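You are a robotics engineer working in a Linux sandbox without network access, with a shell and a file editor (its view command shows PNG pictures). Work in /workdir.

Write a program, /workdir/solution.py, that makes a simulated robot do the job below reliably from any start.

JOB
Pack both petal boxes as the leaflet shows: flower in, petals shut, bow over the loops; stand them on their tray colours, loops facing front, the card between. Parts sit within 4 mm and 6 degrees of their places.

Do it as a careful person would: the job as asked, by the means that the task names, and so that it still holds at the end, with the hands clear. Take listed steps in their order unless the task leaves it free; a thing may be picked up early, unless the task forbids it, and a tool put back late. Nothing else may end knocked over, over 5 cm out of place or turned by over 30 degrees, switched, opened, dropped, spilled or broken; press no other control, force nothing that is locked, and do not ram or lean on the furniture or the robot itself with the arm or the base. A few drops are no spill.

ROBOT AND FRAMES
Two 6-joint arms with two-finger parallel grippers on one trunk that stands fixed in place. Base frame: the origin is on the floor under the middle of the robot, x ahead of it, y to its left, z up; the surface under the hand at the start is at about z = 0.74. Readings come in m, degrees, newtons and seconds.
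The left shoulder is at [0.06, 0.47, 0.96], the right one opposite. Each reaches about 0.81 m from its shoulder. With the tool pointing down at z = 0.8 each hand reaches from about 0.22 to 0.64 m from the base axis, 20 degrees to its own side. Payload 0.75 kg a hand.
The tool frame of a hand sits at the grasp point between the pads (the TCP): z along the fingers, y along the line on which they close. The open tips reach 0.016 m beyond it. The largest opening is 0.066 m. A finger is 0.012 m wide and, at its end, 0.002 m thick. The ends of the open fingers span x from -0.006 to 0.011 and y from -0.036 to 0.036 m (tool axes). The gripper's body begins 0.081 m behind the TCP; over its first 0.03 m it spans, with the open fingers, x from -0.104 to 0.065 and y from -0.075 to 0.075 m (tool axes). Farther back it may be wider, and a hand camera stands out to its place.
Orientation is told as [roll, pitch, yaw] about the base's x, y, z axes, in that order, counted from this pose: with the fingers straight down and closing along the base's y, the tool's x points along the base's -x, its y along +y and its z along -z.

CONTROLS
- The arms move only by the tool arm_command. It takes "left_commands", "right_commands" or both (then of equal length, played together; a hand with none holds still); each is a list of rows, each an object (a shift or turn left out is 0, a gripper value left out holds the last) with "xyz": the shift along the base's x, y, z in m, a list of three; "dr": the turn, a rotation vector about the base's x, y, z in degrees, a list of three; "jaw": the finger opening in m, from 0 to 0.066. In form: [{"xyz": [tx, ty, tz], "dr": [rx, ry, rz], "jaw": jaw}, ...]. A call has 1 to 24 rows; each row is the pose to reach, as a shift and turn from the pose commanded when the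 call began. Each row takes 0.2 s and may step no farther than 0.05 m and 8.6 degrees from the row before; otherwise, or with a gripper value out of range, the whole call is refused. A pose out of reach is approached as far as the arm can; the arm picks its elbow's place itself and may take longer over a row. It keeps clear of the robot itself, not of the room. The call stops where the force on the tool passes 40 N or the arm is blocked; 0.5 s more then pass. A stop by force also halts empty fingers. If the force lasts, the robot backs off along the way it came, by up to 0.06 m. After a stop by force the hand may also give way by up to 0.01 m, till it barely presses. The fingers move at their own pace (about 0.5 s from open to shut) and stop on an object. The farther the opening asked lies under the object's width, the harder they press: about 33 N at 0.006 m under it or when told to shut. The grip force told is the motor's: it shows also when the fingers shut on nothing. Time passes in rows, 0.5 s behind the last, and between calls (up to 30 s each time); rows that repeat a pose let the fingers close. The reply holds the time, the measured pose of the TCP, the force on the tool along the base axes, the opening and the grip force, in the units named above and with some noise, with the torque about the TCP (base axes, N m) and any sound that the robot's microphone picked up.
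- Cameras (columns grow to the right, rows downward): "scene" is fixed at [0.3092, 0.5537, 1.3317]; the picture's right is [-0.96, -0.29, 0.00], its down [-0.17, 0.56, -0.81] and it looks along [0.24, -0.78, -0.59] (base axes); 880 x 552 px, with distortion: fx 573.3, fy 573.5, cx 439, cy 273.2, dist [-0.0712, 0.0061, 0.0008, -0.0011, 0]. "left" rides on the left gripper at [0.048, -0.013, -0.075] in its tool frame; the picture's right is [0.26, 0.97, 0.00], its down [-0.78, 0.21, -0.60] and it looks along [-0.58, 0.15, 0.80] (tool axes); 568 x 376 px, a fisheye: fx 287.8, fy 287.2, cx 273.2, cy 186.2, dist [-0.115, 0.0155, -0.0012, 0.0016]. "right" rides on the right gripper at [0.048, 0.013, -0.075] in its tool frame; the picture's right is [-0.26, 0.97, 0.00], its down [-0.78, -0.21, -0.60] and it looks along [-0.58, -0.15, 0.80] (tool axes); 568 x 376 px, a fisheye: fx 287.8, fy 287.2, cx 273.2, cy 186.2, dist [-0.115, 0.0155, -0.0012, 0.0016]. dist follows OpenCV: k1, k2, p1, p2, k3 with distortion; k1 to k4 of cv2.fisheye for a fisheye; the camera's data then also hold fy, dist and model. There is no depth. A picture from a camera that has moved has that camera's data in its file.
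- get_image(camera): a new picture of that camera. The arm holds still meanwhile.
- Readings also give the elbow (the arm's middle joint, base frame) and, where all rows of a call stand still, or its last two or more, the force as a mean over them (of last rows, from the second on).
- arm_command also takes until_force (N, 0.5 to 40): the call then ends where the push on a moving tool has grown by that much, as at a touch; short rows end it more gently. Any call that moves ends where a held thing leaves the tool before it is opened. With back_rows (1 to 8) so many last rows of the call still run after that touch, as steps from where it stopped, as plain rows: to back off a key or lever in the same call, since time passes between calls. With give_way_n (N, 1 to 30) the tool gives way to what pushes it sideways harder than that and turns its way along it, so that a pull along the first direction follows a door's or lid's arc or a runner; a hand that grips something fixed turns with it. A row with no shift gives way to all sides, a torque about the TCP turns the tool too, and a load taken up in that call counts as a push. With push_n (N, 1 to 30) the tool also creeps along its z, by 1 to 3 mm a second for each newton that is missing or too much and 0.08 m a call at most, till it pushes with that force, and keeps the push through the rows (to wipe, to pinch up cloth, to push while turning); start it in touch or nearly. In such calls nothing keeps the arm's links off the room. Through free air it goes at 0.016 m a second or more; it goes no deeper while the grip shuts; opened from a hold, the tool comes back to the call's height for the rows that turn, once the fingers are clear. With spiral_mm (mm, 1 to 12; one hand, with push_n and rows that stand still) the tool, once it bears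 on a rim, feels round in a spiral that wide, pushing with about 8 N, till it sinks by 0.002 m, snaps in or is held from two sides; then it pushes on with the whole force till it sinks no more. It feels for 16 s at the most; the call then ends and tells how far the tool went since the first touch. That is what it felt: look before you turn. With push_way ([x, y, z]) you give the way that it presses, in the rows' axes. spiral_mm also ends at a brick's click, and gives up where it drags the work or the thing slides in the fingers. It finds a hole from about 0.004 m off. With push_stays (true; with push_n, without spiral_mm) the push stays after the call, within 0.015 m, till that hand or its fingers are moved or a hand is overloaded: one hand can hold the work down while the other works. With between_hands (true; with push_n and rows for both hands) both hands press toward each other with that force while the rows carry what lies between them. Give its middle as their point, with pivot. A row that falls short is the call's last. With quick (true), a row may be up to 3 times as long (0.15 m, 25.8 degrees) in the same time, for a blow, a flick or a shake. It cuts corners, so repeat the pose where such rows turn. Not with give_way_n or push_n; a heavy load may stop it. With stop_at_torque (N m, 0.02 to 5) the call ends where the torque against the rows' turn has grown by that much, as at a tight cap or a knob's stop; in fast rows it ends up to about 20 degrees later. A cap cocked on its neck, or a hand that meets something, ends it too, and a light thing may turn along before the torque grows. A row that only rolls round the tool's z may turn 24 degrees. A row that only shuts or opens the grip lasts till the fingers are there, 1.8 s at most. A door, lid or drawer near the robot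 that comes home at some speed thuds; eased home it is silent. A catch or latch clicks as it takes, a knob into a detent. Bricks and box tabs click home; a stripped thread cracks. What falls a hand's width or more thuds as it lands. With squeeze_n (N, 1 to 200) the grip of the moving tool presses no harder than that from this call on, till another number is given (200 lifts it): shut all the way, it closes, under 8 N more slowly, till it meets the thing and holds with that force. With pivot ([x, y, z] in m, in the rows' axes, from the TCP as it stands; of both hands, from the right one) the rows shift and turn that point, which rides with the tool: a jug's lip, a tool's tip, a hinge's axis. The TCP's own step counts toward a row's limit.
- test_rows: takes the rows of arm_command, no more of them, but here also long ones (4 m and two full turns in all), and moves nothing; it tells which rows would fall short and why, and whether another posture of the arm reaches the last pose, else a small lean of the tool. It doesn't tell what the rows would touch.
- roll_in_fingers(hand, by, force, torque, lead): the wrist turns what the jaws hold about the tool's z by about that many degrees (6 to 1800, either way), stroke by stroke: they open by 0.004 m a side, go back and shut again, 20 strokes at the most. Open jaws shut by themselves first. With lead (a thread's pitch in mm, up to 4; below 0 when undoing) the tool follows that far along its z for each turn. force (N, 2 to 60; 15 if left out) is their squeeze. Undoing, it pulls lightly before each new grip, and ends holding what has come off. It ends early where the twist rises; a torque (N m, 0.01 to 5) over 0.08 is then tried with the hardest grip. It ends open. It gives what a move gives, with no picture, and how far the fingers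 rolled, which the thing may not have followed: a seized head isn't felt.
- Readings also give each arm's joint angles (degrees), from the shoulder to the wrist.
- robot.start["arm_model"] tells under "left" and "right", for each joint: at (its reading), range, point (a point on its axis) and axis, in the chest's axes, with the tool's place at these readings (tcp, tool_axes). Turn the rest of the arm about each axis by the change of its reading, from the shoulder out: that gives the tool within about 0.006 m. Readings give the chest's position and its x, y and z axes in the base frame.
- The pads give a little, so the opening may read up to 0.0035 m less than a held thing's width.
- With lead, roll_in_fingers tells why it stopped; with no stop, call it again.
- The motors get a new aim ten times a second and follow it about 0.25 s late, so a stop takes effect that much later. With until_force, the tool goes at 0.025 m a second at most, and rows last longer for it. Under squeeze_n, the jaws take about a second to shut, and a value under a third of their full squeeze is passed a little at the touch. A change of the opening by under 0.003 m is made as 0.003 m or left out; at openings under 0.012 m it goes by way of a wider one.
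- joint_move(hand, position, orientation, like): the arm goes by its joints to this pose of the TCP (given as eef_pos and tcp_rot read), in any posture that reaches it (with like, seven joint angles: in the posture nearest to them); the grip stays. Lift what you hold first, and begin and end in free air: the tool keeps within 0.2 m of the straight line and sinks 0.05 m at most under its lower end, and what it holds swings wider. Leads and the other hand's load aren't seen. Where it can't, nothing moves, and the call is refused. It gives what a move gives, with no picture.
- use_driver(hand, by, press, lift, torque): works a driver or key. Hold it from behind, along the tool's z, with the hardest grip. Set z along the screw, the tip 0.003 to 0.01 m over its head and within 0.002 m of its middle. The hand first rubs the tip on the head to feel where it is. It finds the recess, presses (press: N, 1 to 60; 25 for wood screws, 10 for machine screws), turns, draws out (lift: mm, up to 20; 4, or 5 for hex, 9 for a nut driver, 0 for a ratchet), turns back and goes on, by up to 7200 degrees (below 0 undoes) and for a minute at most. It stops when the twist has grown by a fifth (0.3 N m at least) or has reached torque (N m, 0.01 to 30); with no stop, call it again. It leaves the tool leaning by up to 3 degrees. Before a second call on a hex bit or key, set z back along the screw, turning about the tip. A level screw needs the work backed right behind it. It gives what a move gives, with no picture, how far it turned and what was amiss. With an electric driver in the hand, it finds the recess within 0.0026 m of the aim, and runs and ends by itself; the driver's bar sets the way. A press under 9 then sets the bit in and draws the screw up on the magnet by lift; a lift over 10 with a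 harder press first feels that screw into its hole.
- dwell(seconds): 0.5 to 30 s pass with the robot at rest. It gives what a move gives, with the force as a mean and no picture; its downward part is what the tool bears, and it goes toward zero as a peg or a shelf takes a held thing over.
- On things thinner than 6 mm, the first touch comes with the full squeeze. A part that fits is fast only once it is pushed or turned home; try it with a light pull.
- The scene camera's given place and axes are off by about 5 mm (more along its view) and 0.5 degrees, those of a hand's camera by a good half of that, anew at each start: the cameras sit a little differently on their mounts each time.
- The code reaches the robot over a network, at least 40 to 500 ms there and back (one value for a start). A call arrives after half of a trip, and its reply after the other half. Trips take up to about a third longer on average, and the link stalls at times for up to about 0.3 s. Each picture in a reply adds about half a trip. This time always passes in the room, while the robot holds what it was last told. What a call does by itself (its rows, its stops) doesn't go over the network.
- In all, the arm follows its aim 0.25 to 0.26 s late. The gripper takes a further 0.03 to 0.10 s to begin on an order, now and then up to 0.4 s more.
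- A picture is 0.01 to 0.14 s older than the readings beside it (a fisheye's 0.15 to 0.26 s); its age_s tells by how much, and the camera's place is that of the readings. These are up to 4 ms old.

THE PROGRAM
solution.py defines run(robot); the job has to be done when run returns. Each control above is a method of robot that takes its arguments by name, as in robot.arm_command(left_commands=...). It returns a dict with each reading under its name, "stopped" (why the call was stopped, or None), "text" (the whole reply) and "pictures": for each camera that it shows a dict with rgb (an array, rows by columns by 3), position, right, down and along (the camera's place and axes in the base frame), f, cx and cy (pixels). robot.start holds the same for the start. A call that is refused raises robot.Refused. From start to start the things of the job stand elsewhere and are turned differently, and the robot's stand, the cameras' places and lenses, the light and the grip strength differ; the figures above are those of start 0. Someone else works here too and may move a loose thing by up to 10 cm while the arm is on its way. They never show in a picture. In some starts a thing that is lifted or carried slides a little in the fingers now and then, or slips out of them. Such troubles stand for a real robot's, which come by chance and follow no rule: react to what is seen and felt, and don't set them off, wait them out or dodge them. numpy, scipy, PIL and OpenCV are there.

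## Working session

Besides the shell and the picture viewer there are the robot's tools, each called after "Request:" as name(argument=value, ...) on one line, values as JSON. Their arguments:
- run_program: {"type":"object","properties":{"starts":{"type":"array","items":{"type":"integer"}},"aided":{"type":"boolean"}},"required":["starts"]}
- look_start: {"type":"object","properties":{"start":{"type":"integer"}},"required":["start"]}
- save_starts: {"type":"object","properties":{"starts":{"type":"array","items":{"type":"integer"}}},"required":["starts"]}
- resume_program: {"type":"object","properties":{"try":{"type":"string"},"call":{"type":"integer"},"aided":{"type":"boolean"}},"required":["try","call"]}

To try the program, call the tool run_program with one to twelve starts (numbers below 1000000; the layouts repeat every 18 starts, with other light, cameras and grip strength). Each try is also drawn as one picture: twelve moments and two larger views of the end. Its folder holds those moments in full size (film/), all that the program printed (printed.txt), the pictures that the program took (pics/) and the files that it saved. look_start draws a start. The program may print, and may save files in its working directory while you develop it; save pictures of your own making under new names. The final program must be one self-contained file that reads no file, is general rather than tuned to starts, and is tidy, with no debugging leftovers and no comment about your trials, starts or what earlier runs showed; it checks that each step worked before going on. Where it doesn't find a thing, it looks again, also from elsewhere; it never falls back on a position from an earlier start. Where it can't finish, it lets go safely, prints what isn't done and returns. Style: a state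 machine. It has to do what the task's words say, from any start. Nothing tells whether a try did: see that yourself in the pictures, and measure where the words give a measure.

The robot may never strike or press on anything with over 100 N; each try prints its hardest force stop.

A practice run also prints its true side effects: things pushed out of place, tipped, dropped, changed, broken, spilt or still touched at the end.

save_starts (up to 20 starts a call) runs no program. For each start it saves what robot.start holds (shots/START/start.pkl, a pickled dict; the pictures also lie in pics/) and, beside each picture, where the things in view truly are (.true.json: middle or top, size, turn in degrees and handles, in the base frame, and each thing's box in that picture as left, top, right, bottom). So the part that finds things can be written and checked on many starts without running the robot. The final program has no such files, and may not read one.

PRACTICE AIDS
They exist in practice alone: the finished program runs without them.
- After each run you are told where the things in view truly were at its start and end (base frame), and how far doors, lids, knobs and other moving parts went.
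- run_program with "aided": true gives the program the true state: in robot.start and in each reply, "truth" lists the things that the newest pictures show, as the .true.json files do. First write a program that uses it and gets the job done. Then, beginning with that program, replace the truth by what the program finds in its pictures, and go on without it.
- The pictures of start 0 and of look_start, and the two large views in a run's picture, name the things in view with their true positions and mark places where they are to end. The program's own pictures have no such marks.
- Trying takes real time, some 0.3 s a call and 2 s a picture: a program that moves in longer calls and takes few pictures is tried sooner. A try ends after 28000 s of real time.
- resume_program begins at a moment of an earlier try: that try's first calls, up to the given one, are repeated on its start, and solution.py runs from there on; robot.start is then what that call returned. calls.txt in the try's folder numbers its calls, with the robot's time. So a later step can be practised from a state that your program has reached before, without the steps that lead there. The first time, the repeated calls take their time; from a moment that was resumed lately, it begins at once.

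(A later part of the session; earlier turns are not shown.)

View /workdir/runs/091_start1020/film.png

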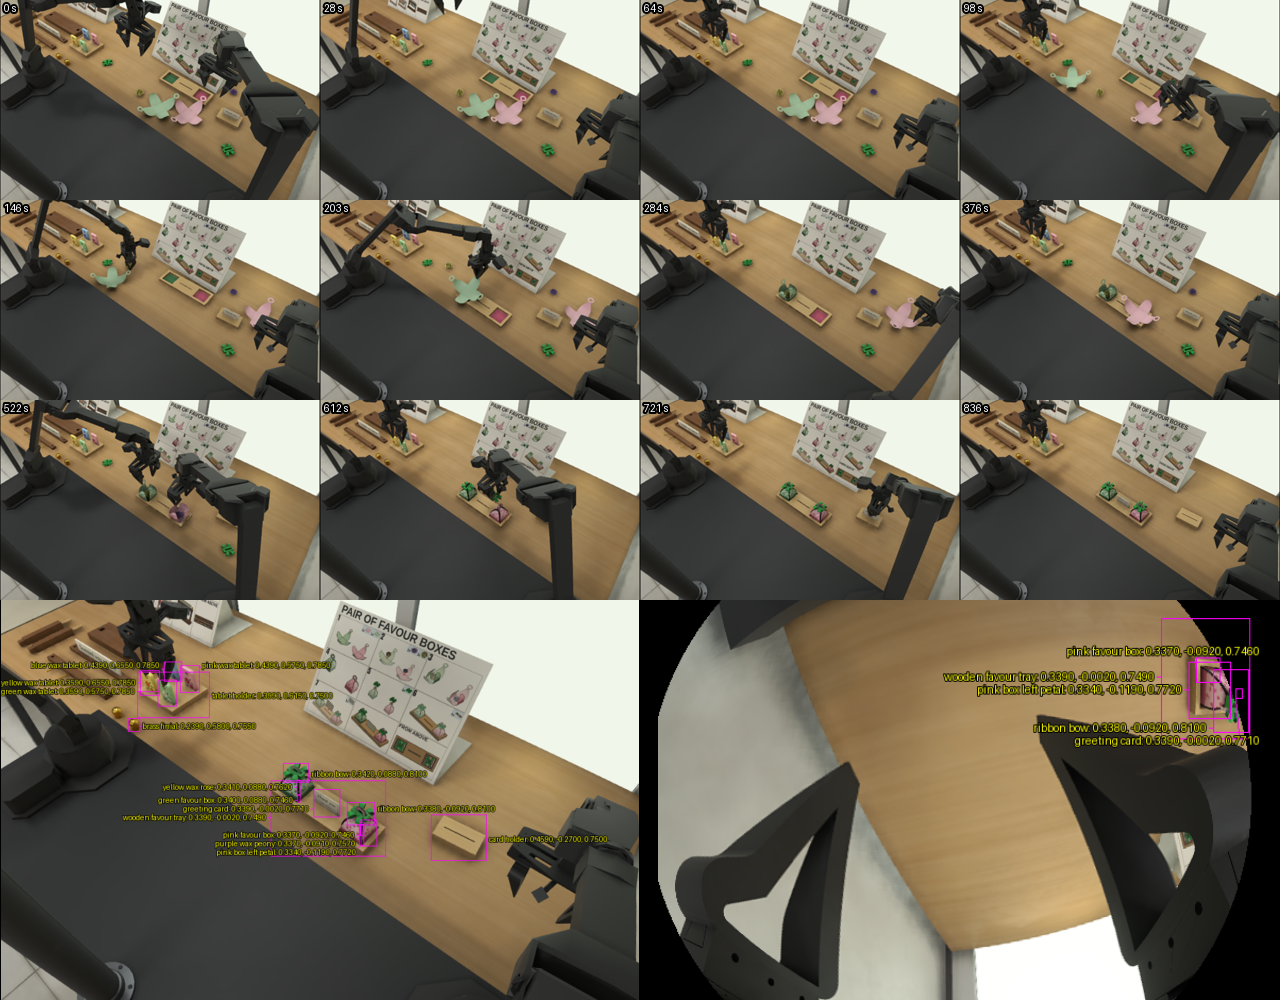

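```bash
cd /workdir && ls; ls dev tmp | head -150; wc -l src/*; cat mk.sh; grep -n "^def \|^class \|^    def " src/e_run.py src/d*.py | head -150
```

```text
dev
mk.sh
old
pics
runs
shots
solution.py
src
start0
tmp
dev:
all.py
e1.py
e15.py
e16.py
e17.py
e19.py
e2.py
e20.py
e21.py
e22.py
e23.py
e24.py
e25.py
e26.py
e27.py
e28.py
e29.py
e3.py
e30.py
e31.py
e32.py
e34.py
e35.py
e36.py
e37.py
e38.py
e39.py
e4.py
e40.py
e41.py
e42.py
e43.py
e44.py
e45.py
e48.py
e5.py
e50.py
e51.py
e52.py
e53.py
e54.py
e55.py
e6.py
e7.py
e8.py
e9.py
fitbox.py
geo.py
k.py
kin.py
lib.py
rb.py
sheet.py
sum.sh
t1.py
t2.py
t3.py
t4.py
t5.py
vis.py
w.py
x.py

tmp:
D.pkl
G.pkl
a1.py
a2.py
a3.py
a4.py
a5.py
a6.py
a7.py
a8.py
a9.py
b1.py
b2.py
b3.py
boxz.npy
c1.py
c2.py
camtruth.py
cd1.py
cd2.py
cd3.pkl
cd3.py
cd4.py
ct_49_112.pkl
ct_49_113.pkl
ct_49_114.pkl
ct_49_115.pkl
ct_49_116.pkl
ct_49_122.pkl
e.py
e1.py
ed.py
edit.py
edit1.py
edit2.py
edit3.py
f1.py
f1006.png
f2.py
f3.py
f4.py
f5.py
fix1.py
fix2.py
fix3.py
fix4.py
fp.pkl
fp.py
g1.png
g1.py
g2.pkl
g2.py
g3.png
g3.py
g4.npy
g4.py
g5.py
g6.png
g6.py
h2.py
h3.py
h4.py
h5.py
held.py
k1.py
lay.pkl
lay.py
leaf.png
ms.py
o.pkl
o1
p1.py
p2.py
p3.py
p4.py
p62.py
plot.py
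poses.pkl
pre.py
q.py
q1.py
q2.py
r1.py
s.png
s1.png
   315 src/a_core.py
   779 src/b_vision.py
   401 src/c_moves.py
   799 src/d_job.py
    96 src/e_run.py
  2390 total
#!/bin/bash
# ./mk.sh dev/eN.py -> experiment ; ./mk.sh -> final
cd /workdir
if [ -n "$1" ]; then cat src/*.py dev/x.py "$@" > solution.py; else cat src/*.py > solution.py; fi
python3 -c "import ast;ast.parse(open('solution.py').read())"
src/e_run.py:5:class State(Enum):
src/e_run.py:34:class Job:
src/e_run.py:37:    def __init__(self, robot):
src/e_run.py:49:    def check(self):
src/e_run.py:55:    def recover(self):
src/e_run.py:63:    def left_to_do(self):
src/e_run.py:66:    def following(self, task, worked):
src/e_run.py:75:    def step(self):
src/e_run.py:88:def run(robot):
src/d_job.py:29:def from_rectangle(points, where, half):
src/d_job.py:34:def side_profile(angle):
src/d_job.py:40:def petal_tips(box):
src/d_job.py:44:def pocket_under(box):
src/d_job.py:50:def hangs(box):
src/d_job.py:55:def nearest(goals, to):
src/d_job.py:59:class Packer(Hands):
src/d_job.py:62:    def __init__(self, robot):
src/d_job.py:73:    def missing(self, names=THINGS):
src/d_job.py:76:    def take_in(self, view):
src/d_job.py:84:    def wake(self):
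src/d_job.py:91:    def home(self):
src/d_job.py:96:    def survey(self):
src/d_job.py:114:    def bench(self):
src/d_job.py:118:    def lane(self, start, end):
src/d_job.py:128:    def room_left(self, points):
src/d_job.py:134:    def pocket(self, colour, z=0.0):
src/d_job.py:138:    def side_of(self, colour):
src/d_job.py:142:    def bow_of(self, colour):
src/d_job.py:146:    def free_spots(self, name, toward, in_lane=False):
src/d_job.py:169:    def set_aside(self, name, goals, *hosts):
src/d_job.py:181:    def lay_flat(self, name):
src/d_job.py:189:    def ways_to_clear(self, blocking, bays):
src/d_job.py:204:    def bay(self, colour):
src/d_job.py:208:    def bays(self):
src/d_job.py:212:    def blocking(self):
src/d_job.py:219:    def on_bench(self):
src/d_job.py:223:    def clear(self):
src/d_job.py:240:    def fetch_tray(self):
src/d_job.py:262:    def within_reach(self, name, goals, colour):
src/d_job.py:268:    def set_out(self, colour):
src/d_job.py:300:    def flower(self, colour):
src/d_job.py:327:    def hand_of(self, colour):
src/d_job.py:330:    def faces_front(self, colour):
src/d_job.py:333:    def twist_of(self, colour):
src/d_job.py:337:    def tool_over(self, colour, twist=None):
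src/d_job.py:343:    def see_packed_box(self, view, colour):
src/d_job.py:364:    def see_open_box(self, view, colour, place):
src/d_job.py:374:    def see_box(self, hand, colour):
src/d_job.py:385:    def over_box(self, colour, alone=True):
src/d_job.py:396:    def press_flower(self, colour, start, end):
src/d_job.py:409:    def push_off_rim(self, colour, k):
src/d_job.py:422:    def sink(self, colour):
src/d_job.py:443:    def both(self, function):
src/d_job.py:447:    def way_round(self, colour):
src/d_job.py:463:    def straddle(self):
src/d_job.py:475:    def centre(self, within):
src/d_job.py:485:    def pinch(self):
src/d_job.py:494:    def wedge(self):
src/d_job.py:511:    def side_petals(self, colour):
src/d_job.py:521:    def gape(self):
src/d_job.py:529:    def off_centre(self, colour):
src/d_job.py:534:    def toward_wider(self, colour, angles):
src/d_job.py:539:    def even_out(self, limit):
src/d_job.py:557:    def rise(self):
src/d_job.py:562:    def shut(self, limit=NEARLY_SHUT):
src/d_job.py:570:    def tighten(self):
src/d_job.py:575:    def seat_of_bow(self, colour, yaw=0):
src/d_job.py:579:    def lower_to(self, place, deeper, step):
src/d_job.py:585:    def poise(self, goal, height):
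src/d_job.py:592:    def slide_on(self, goal):
src/d_job.py:601:    def bow(self, colour):
src/d_job.py:626:    def reseat(self, colour):
src/d_job.py:649:    def seat(self):
src/d_job.py:656:    def turn_box(self, colour):
src/d_job.py:681:    def stand(self):
src/d_job.py:696:    def level_card(self, where):
src/d_job.py:708:    def card(self):
src/d_job.py:735:    def see_card(self, hand, pose, turns):
src/d_job.py:749:    def card_upright(self):
src/d_job.py:760:    def upright(self):
src/d_job.py:770:    def put_back(self):
src/d_job.py:786:    def let_all_go(self):
```

```bash
cd /workdir && cat src/e_run.py
```

```text
# ---------------------------------------------------------------- the state machine

class State(Enum):
    WAKE = "cameras calibrated"
    SURVEY = "parts found"
    CLEAR = "room made for the tray"
    FETCH_TRAY = "tray within reach of both hands"
    SET_OUT = "{} box set out"
    FLOWER = "flower in the {} box"
    SINK = "{} box's petals raised"
    SHUT = "petals shut"
    BOW = "bow over the {} box's loops"
    SEAT = "packed boxes in their pockets"
    STAND = "boxes on their colours, loops facing front"
    CARD = "card between the boxes"
    UPRIGHT = "card upright"
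    TIGHTEN = "petals shut at the end"
    CHECK = "last check"
    RECOVER = "hands emptied after a trouble"
    FINISH = "hands clear"
    END = ""


Task = namedtuple("Task", "state colour", defaults=[None])
PLAN = [Task(State.WAKE), Task(State.SURVEY), Task(State.CLEAR), Task(State.FETCH_TRAY),
        *[Task(state, colour) for colour in POCKET_AT for state in (State.SET_OUT, State.FLOWER, State.SINK)],
        Task(State.SHUT), *[Task(State.BOW, colour) for colour in POCKET_AT], Task(State.SEAT), Task(State.STAND),
        Task(State.CARD), Task(State.UPRIGHT), Task(State.TIGHTEN), Task(State.CHECK)]
TRIES = 5       # how often one task may fail before the job is given up


class Job:
    """Goes from task to task of the plan; a trouble leads by way of RECOVER back to the first that is not done."""

    def __init__(self, robot):
        self.packer = packer = Packer(robot)
        self.amiss = Trouble, robot.Refused, ValueError, IndexError     # the last two: a fit or path has no solution
        self.task, self.done, self.failures = PLAN[0], set(), Counter()
        self.actions = {
            State.WAKE: packer.wake, State.SURVEY: packer.survey, State.CLEAR: packer.clear,
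            State.FETCH_TRAY: packer.fetch_tray, State.SET_OUT: packer.set_out, State.FLOWER: packer.flower,
            State.SINK: packer.sink, State.SHUT: packer.shut, State.BOW: packer.bow, State.SEAT: packer.seat,
            State.STAND: packer.stand, State.CARD: packer.card, State.UPRIGHT: packer.upright,
            State.TIGHTEN: packer.tighten, State.CHECK: self.check, State.RECOVER: self.recover,
            State.FINISH: packer.let_all_go}

    def check(self):
        """Touching the card eases the petals, so they are then tightened and checked once more."""
        if self.packer.upright():
            self.done.discard(Task(State.TIGHTEN))
            raise Trouble("the card had leant over")

    def recover(self):
        """Things may have moved, and a bow only goes over loops that are still together."""
        if self.left_to_do()[0].state is State.BOW:
            self.done.discard(Task(State.SHUT))
        self.done -= {Task(State.SURVEY), Task(State.CLEAR), Task(State.FETCH_TRAY), Task(State.SEAT)}
        self.packer.let_all_go()
        self.packer.home()

    def left_to_do(self):
        return [task for task in PLAN if task not in self.done]

    def following(self, task, worked):
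        """The task that comes after one which has worked or failed."""
        may_retry = not worked and self.failures[task] < TRIES
        if task.state is State.FINISH:
            return task if may_retry else Task(State.END)
        if may_retry:
            return Task(State.RECOVER)
        return self.left_to_do()[0] if worked and self.left_to_do() else Task(State.FINISH)

    def step(self):
        task = self.task
        try:
            self.actions[task.state](*filter(None, [task.colour]))
        except self.amiss as trouble:
            print(f"{task.state.name}: {trouble}")
            self.failures[task] += 1
            self.task = self.following(task, worked=False)
        else:
            self.done.add(task)
            self.task = self.following(task, worked=True)


def run(robot):
    job = Job(robot)
    while job.task.state is not State.END:
        job.step()
    undone = [task.state.value.format(task.colour) for task in job.left_to_do()]
    if undone:
        print("Not done: " + "; ".join(undone))
    else:
        print("Both boxes are packed and on the tray, the card between them.")
```

```bash
cd /workdir && sed -n 1,400p src/d_job.py
```

```text
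# ---------------------------------------------------------------- the job

FLOWER_OF = {"green": "rose", "pink": "peony"}
BENCH = np.array([0.33, 0.0, TABLE])        # here both hands can point straight down into the tray

# From where a hand looks over its half of the table, as (ahead, aside, heading, tilt).
LOOKOUTS = (0.26, 0.12, 15, 0), (0.38, 0.15, 60, 15), (0.5, 0.28, -15, 0), (0.52, 0.36, 105, 0)

# The fingers' heights over a box's floor (to look, to pinch it, to take its loops), and that of its bow.
ABOVE, PINCH, LOOPS = 0.105, 0.022, 0.075
BOW_SEAT = 0.058

# An open box on its pocket.
RESTING = 0.016                             # the height of its floor as it rests on the rim
DROOP = 0.02                                # by what share it comes nearer to the hand while it hangs by a petal
ROCKING = [0.001, 0.001, 0.0005, 1, 0.5, 0.5, 4, 4, 4, 4]       # how much it may have shifted there since it was seen
SINKING = (0.006, 12), (0.009, 20), (0.012, 36), (0.015, 55), (RESTING, 70)     # floor heights, with the petals' angles

# A shut box in its pocket.
WEDGED = 4.0                                # its twist when the pocket's walls hold it shut
OVERTWIST = 6.0                             # how much farther the soft wrist is sent to get it there
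PLAY = 9.7                                  # what both its side petals then gape together
NEARLY_SHUT, SHUT = 7.0, 5.35               # the most that one of them may gape during the work, and at its end
TURNING_DRIFT = np.array([-0.0013, 0, 0])   # how far it strays as the wrist turns it to face front


def from_rectangle(points, where, half):
    """The level distances of points from a rectangle in a frame."""
    return np.linalg.norm(np.maximum(np.abs((points - where[0]) @ where[1])[:, :2] - half, 0), axis=1)


def side_profile(angle):
    """Distances from the box's middle, and heights, along a side petal."""
    origin, axes = petal_frame(0, angle)
    return (origin + SIDE_EDGE @ axes.T).T[::2]


def petal_tips(box):
    return [side_profile(angle)[0, -1] for angle in box[[7, 9]]]


def pocket_under(box):
    """The middle of the floor of the pocket against whose walls a box's petals lean."""
    out = (POCKET_RIM - POCKET_FLOOR) * np.sin(np.radians(box[6:]))
    return np.r_[box[:2], TABLE + POCKET_FLOOR] + Rz(box[3]) @ np.r_[out[:2] - out[2:], 0] / 2


def hangs(box):
    """Whether a box leans as it does with one edge on its pocket's rim."""
    return np.hypot(*box[4:6]) > 5


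def nearest(goals, to):
    return min(goals, key=lambda goal: np.abs(goal[1][1] - to[1]).sum())[1]


class Packer(Hands):
    """The steps of the job; each checks its own outcome and raises Trouble where it is amiss."""

    def __init__(self, robot):
        super().__init__(robot)
        self.robot = robot
        self.tray_fetched = False
        self.bows = {}              # the bow that sits on each box
        self.wedged = False         # whether the pockets keep the boxes shut
        self.unseated = set()       # the packed boxes that may not sit in their pockets
        self.surveys = 0

    # ------------------------------------------------------------ looking

    def missing(self, names=THINGS):
        return [name for name in names if self.eyes.sightings[name] < 2]

    def take_in(self, view):
        for name in THINGS:
            if name in self.eyes.loose:
                self.eyes.sight(view, name)
        if self.eyes.sightings["card"] and "card" in self.eyes.loose:
            card = self.world["card"]
            self.holder = np.r_[card[:2], TABLE], Rz(card[3])

    def wake(self):
        start = self.robot.start["pictures"]
        for hand in SIDE:
            self.eyes.view(hand, start[hand])
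        self.take_in(self.eyes.view("scene", start["scene"]))
        self.home()

    def home(self):
        """Go to the rest poses by the joints; only then is it known where the arms are commanded to be."""
        for hand in SIDE:
            self.arms.jump(hand, postures(hand, *raised(self.rest_pose(hand), 0.025))[0])

    def survey(self):
        """Look over the table, each time from other places; after the first time only until nothing is missing."""
        if self.surveys and self.missing(["card"]):      # what showed in only one picture may be something else
            self.eyes.lose("card")
        self.take_in(self.eyes.view("scene"))
        lower, aside = 0.03 * (self.surveys % 3), 20 * (self.surveys % 2)
        for hand, side in SIDE.items():
            for x, y, yaw, tilt in LOOKOUTS:
                if self.missing() or not self.surveys:
                    axes = pointing((yaw - aside) * side, tilt)
                    self.travel(hand, at_tip([x, -y * side, TABLE + 0.26 - lower], axes))
                    self.take_in(self.eyes.view(hand))
        self.surveys += 1
        if self.missing(THINGS if self.tray_fetched else ("green box", "pink box", "tray", "card")):
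            raise Trouble("not found: " + ", ".join(self.missing()))

    # ------------------------------------------------------------ making room

    def bench(self):
        """The tray's frame while it is worked on."""
        return BENCH, Rz(90 * np.sign(wrap(self.world["tray"][3])))

    def lane(self, start, end):
        """Frames along which the tray slides clear of the card's holder."""
        holder = placed(HOLDER, *self.holder)[1]
        lanes = []
        for corner in ((start[0] + end[0]) / 2, np.r_[start[0][0], end[0][1:]], np.r_[end[0][0], start[0][1:]]):
            middle = corner, turn(turn_of(end[1] @ start[1].T) / 2) @ start[1]
            frames = [start] + between(start, middle, 0.012, 2) + between(middle, end, 0.012, 2)
            lanes.append((min(0.015, *(from_rectangle(holder, where, TRAY_HALF).min() for where in frames)), frames))
        return max(lanes, key=lambda lane: lane[0])[1]

    def room_left(self, points):
        """How far points stay from the places that the tray and the open boxes on it need."""
        lane = [] if self.tray_fetched else self.lane(frame(self.world["tray"]), self.bench())[::2]
        return np.min([from_rectangle(points, self.bench(), half) for half in ((0.19, 0.04), (0.14, 0.075))]
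                      + [from_rectangle(points, where, TRAY_HALF) for where in lane], 0)

    def pocket(self, colour, z=0.0):
        p, R = frame(self.world["tray"])
        return p + R @ [POCKET_AT[colour], 0, z]

    def side_of(self, colour):
        """1 where this colour's pocket lies to the left on the bench, -1 to the right."""
        return np.sign(self.bench()[1][1, 0] * POCKET_AT[colour])

    def bow_of(self, colour):
        spare = [name for name in BOWS if name not in self.bows.values()]
        return self.bows.get(colour) or max(spare, key=lambda name: self.world[name][1] * self.side_of(colour))

    def free_spots(self, name, toward, in_lane=False):
        """Goals on the table for a thing, the cheaper the nearer to a point."""
        kind, now = kind_of(name), self.world[name]
        others = cKDTree(self.obstacles(name)[:, :2])
        own = self.points(name, lying(name)[0])[::7]
        middles = np.array([[x, y, TABLE]
                            for x in np.arange(0.25, 0.56, 0.025) for y in np.arange(-0.425, 0.43, 0.025)])
        away = np.linalg.norm(middles[:, :2] - toward, axis=1)
        goals = []
        for yaw in range(0, 180, 45 if kind == "box" else 180):
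            outlines = (middles[:, None] + own @ Rz(yaw).T) * [1, 1, 0]
            apart = others.query(outlines[..., :2])[0].min(1)
            free = ((apart > 0.018) & (np.abs(outlines[..., 1]).max(1) < 0.465)
                    & (outlines[..., 0].min(1) > STAND_FRONT + 0.008))
            if in_lane:
                free &= away < np.linalg.norm(now[:2] - toward) - 0.05
            else:
                free &= self.room_left(outlines.reshape(-1, 3)).reshape(len(middles), -1).min(1) > 0.024
            costs = 12 * away + 60 * np.maximum(0, 0.045 - apart)
            turns = (yaw, yaw + 180) if kind == "box" else now[3] + np.arange(0, 360, 45)
            goals += [(cost, (middle, Rz(a))) for cost, middle in zip(costs[free], middles[free]) for a in turns]
        return goals

    def set_aside(self, name, goals, *hosts):
        transfer = self.reach_for(name, goals, *hosts)
        self.close_on(name, transfer)
        self.carry(transfer.goal)
        self.go(transfer.hand, raised(self.pose_for(transfer.goal), 0.001), step=0.01)
        self.let_go([0.005, 0.005, 0.0003, 4, 0.2, 0.2, 4])
        self.lay_flat(name)
        if not self.look(transfer.hand, name):
            self.eyes.fallen.add(name)
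            self.eyes.lose(name)
            raise Trouble(f"the {name} is not where it was put")

    def lay_flat(self, name):
        """Believe a thing to lie on the table, about where it is thought to be."""
        values, spread = lying(name)
        values[[0, 1, 3]], spread[:2] = self.world[name][[0, 1, 3]], 0.006
        self.world.put(name, values, spread * np.r_[1, 1, 1, 0.5, 1, 1, [2] * (len(values) - 6)])
        self.eyes.loose.add(name)
        self.eyes.fallen.discard(name)

    def ways_to_clear(self, blocking, bays):
        """Moves that make way, as (thing, goals, the most it may cost), the most useful first."""
        boxes = [name for name in blocking if kind_of(name) == "box"]
        small = [name for name in bays if kind_of(name) != "box" and self.eyes.sightings[name]]
        for name in boxes:
            yield name, self.free_spots(name, bays[name]), 6
        for box in boxes:
            for name in small:
                if np.linalg.norm(self.world[name][:2] - bays[box]) < 0.11:
                    yield name, [goal for goal in self.free_spots(name, bays[box] * 1.3)
                                 if np.linalg.norm(goal[1][0][:2] - bays[box]) > 0.135], 12
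            yield box, self.free_spots(box, bays[box], in_lane=True), 12
        for name in blocking:
            yield name, self.free_spots(name, bays[name]), np.inf

    def bay(self, colour):
        """About where things wait for the arm that packs this box."""
        return np.array([0.3, 0.3 * self.side_of(colour)])

    def bays(self):
        return {name: self.bay(colour) for colour, flower in FLOWER_OF.items()
                for name in (colour + " box", flower, self.bow_of(colour)) if name in self.eyes.loose}

    def blocking(self):
        """The things that lie on the table in the tray's way."""
        tray = frame(self.world["tray"])
        return [name for name in THINGS if name in self.bays() and self.eyes.sightings[name]
                and from_rectangle(self.world[name][None, :3], tray, TRAY_HALF)[0] > 0
                and self.room_left(self.points(name)).min() < 0.012]

    def on_bench(self):
        p, R = frame(self.world["tray"])
        return np.linalg.norm(p - BENCH) < 0.02 and abs(turn_of(R @ self.bench()[1].T)[2]) < 8

    def clear(self):
        """Move the things that lie in the tray's way."""
        if all(colour + " box" in self.eyes.loose for colour in POCKET_AT):
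            self.tray_fetched = self.on_bench()
        for _ in range(14):
            for name, goals, limit in self.ways_to_clear(self.blocking(), self.bays()):
                transfer = self.plan(name, goals)
                if transfer and transfer.cost < limit:
                    self.set_aside(name, goals)
                    break
            else:
                break
        if self.blocking():
            raise Trouble("cannot clear away: " + ", ".join(self.blocking()))
        if self.missing():
            raise Trouble("not found: " + ", ".join(self.missing()))

    def fetch_tray(self):
        """Open the fingers into the corners of a pocket and slide the tray to the bench."""
        if self.tray_fetched:
            return
        self.take_in(self.eyes.view("scene"))
        transfer = self.reach_for("tray", [(0, self.bench())])
        if self.blocking():
            raise Trouble("in the tray's way: " + ", ".join(self.blocking()))
        hand, start = transfer.hand, frame(self.world["tray"])
        self.close_on("tray", transfer)
        self.go(hand, *[self.pose_for(where) for where in self.lane(start, transfer.goal)], free=False)
        self.let_go([0.005, 0.005, 0.0003, 3, 0.2, 0.2])
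        self.lay_flat("tray")
        if not self.look(hand, "tray"):
            self.eyes.lose("tray")
            raise Trouble("the tray is not where it was slid")
        if not self.on_bench():
            raise Trouble("the tray did not come along")
        self.tray_fetched = True

    # ------------------------------------------------------------ the flowers

    def within_reach(self, name, goals, colour):
        """Hand a thing over by way of the table where no arm takes it to its goal with ease."""
        transfer = self.plan(name, goals, colour + " box")
        if name in self.eyes.loose and (transfer is None or transfer.cost > 7):
            self.set_aside(name, self.free_spots(name, self.bay(colour)), colour + " box")

    def set_out(self, colour):
        """Rest the open box on its pocket, with the loops along the tray."""
        name = colour + " box"

        def goals():
            return [(0, (self.pocket(colour, RESTING), Rz(self.world["tray"][3] + a))) for a in (0, 180)]
        self.within_reach(name, goals(), colour)
        for again in range(4):
            transfer = self.reach_for(name, goals())
            hand = transfer.hand
            self.close_on(name, transfer)
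            self.carry(transfer.goal)
            if again:       # taking the box off the tray may have pushed that
                self.world.loosen("tray", [0.003, 0.003, 0, 1.5])
            before = self.pocket(colour)
            self.look(hand, "tray")
            if np.linalg.norm(self.pocket(colour) - before) > 0.02:
                raise Trouble("the tray has been moved")
            p, R = self.pose_for(nearest(goals(), transfer.goal))
            place = p + DROOP * (self.pocket(colour) - p) * [1, 1, 0], R
            self.hover(hand, raised(place, 0.03))
            self.go(hand, raised(place, 0.002), step=0.008)
            self.let_go([0.003, 0.003, 0.0007, 3, 2, 2, 9])
            if name not in self.look(hand, name, "tray"):
                self.eyes.lose(name)
                raise Trouble(f"the {name} is not on its pocket")
            box = self.world[name]
            if (np.linalg.norm((box[:3] - self.pocket(colour))[:2]) < 0.0035 and not hangs(box)
                    and abs(wrap(box[3] - self.world["tray"][3], 180)) < 4):
                return self.eyes.loose.discard("tray")
        raise Trouble(f"the {name} does not sit square on its pocket")

    def flower(self, colour):
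        """Stand the flower in the middle of the box."""
        name, box = FLOWER_OF[colour], colour + " box"

        def goals():
            return [(0, (self.world[box][:3] + UP * 0.001, Rz(self.world[name][3] + a))) for a in range(0, 360, 30)]
        self.within_reach(name, goals(), colour)
        for _ in range(4):
            transfer = self.reach_for(name, goals(), box)
            hand = transfer.hand
            self.close_on(name, transfer)
            self.carry(transfer.goal)
            self.world.loosen(box, ROCKING)
            self.check_held(box)
            place = self.pose_for((self.world[box][:3] + UP * 0.001, transfer.goal[1]))
            self.hover(hand, raised(place, 0.01))
            self.go(hand, place, step=0.005)
            self.let_go([0.003, 0.003, 0.001, 0.1, 0.1, 0.1])
            self.world.loosen(box, ROCKING)
            if len(self.look(hand, box, name)) < 2:
                raise Trouble(f"the {name} does not show in its box")
            if np.linalg.norm(self.world[name][:2] - self.world[box][:2]) < 0.002:
                return self.packed.add(name)
        raise Trouble(f"the {name} does not stand in the middle of its box")

    # ------------------------------------------------------------ the petals

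    def hand_of(self, colour):
        return "left" if self.side_of(colour) > 0 else "right"

    def faces_front(self, colour):
        return abs(wrap(self.world[colour + " box"][3] - self.world["tray"][3], 180)) > 45

    def twist_of(self, colour):
        """How far a box is from square with its pocket."""
        return wrap(self.world[colour + " box"][3] - self.world["tray"][3], 90)

    def tool_over(self, colour, twist=None):
        """Tool axes that close on a box's side petals and leave room for the other hand."""
        yaw = self.world[colour + " box"][3] + (0 if twist is None else twist - self.twist_of(colour))
        wish = 0 if self.faces_front(colour) else 90 * self.side_of(colour)
        return pointing(wish + wrap(yaw - wish, 180), 0)

    def see_packed_box(self, view, colour):
        """The bow hides much of its box, but tells where it stands."""
        name, bow = colour + " box", self.bows[colour]
        spread = [0.004, 0.004, 0.006, 12, 3, 3] if colour in self.unseated else [0.003, 0.003, 0.0005, 2, 3, 3]
        self.expect(bow, self.seat_of_bow(colour), spread)
        if not self.eyes.sight(view, bow):
            return False
        floor = self.world[bow][:3] - UP * BOW_SEAT
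        yaw = self.world[name][3] + wrap(self.world[bow][3] - self.world[name][3], 180)
        if floor[2] > TABLE + POCKET_FLOOR + 0.005:
            self.unseated.add(colour)
        else:
            floor[2] = TABLE + POCKET_FLOOR
        self.expect(name, (floor, Rz(yaw)), [0.001, 0.001, 0.0003, 1.5, 0.2, 0.2, 4])
        if floor[2] == TABLE + POCKET_FLOOR and self.eyes.choose(
                view, name, [[*floor, yaw, 0, 0, 0, a, 0, b] for a, b in ((5, 5), (14, 14), (25, 4), (4, 25))],
                [0.0015, 0.0015, 0.0003, 1.5, 0.2, 0.2, 0.5, 6, 0.5, 6], (12, 8, 5, 3, 3)):
            self.unseated.discard(colour)
        self.wedged &= self.world[name][[7, 9]].sum() < 22 and colour not in self.unseated
        return True

    def see_open_box(self, view, colour, place):
        """An open box may stand at any depth in its pocket, or hang with one edge on the rim."""
        name = colour + " box"
        yaw = self.world[name][3]
        guesses = [[*place[:2], TABLE + z, yaw, 0, 0, *[angle] * 4] for z, angle in SINKING]
        guesses += [[*place[:2], TABLE + 0.012, yaw, *(Rz(yaw + 90 * k) @ [0, 8, 0])[:2], *np.roll([20, 15, 58, 15], k)]
                    for k in range(4)]
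        spread = [0.002, 0.002, 0.0015, 2, 1.5, 1.5, 9, 9, 9, 9]
        return self.eyes.choose(view, name, guesses, spread, (20, 12, 8, 5, 3, 3))

    def see_box(self, hand, colour):
        name, view = colour + " box", self.eyes.view(hand)
        self.world.loosen(name, [0.001, 0.001, 0.0003, 1.5, 0, 0, 4, 4, 4, 4])
        if colour in self.bows:
            seen = self.see_packed_box(view, colour)
        else:
            seen = (self.eyes.follow(view, name, 0.8) or self.see_open_box(view, colour, self.world[name])
                    or self.eyes.sight(view, name))
        if not seen:
            raise Trouble(f"the {name} does not show on the tray")

    def over_box(self, colour, alone=True):
        """Bring its hand over a box and look at it from there."""
        name, hand = colour + " box", self.hand_of(colour)
        for _ in range(4):
            place = self.world[name][:3]
            self.travel(hand, at_tip(place + UP * ABOVE, self.tool_over(colour)), alone=alone)
            self.see_box(hand, colour)
            if np.linalg.norm(self.world[name][:3] - place) < 0.008:
                return
        raise Trouble(f"the {name} does not stay in place")

    def press_flower(self, colour, start, end):
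        """Press a flower lightly from one place to another, with shut fingers; then rise and look."""
        hand, R = self.hand_of(colour), self.tool_over(colour) @ Ry(3)
        top = UP * (FLOWERS[FLOWER_OF[colour]][0][..., 2].max() + 0.001)
        self.arms.jaw(hand, 0)
```

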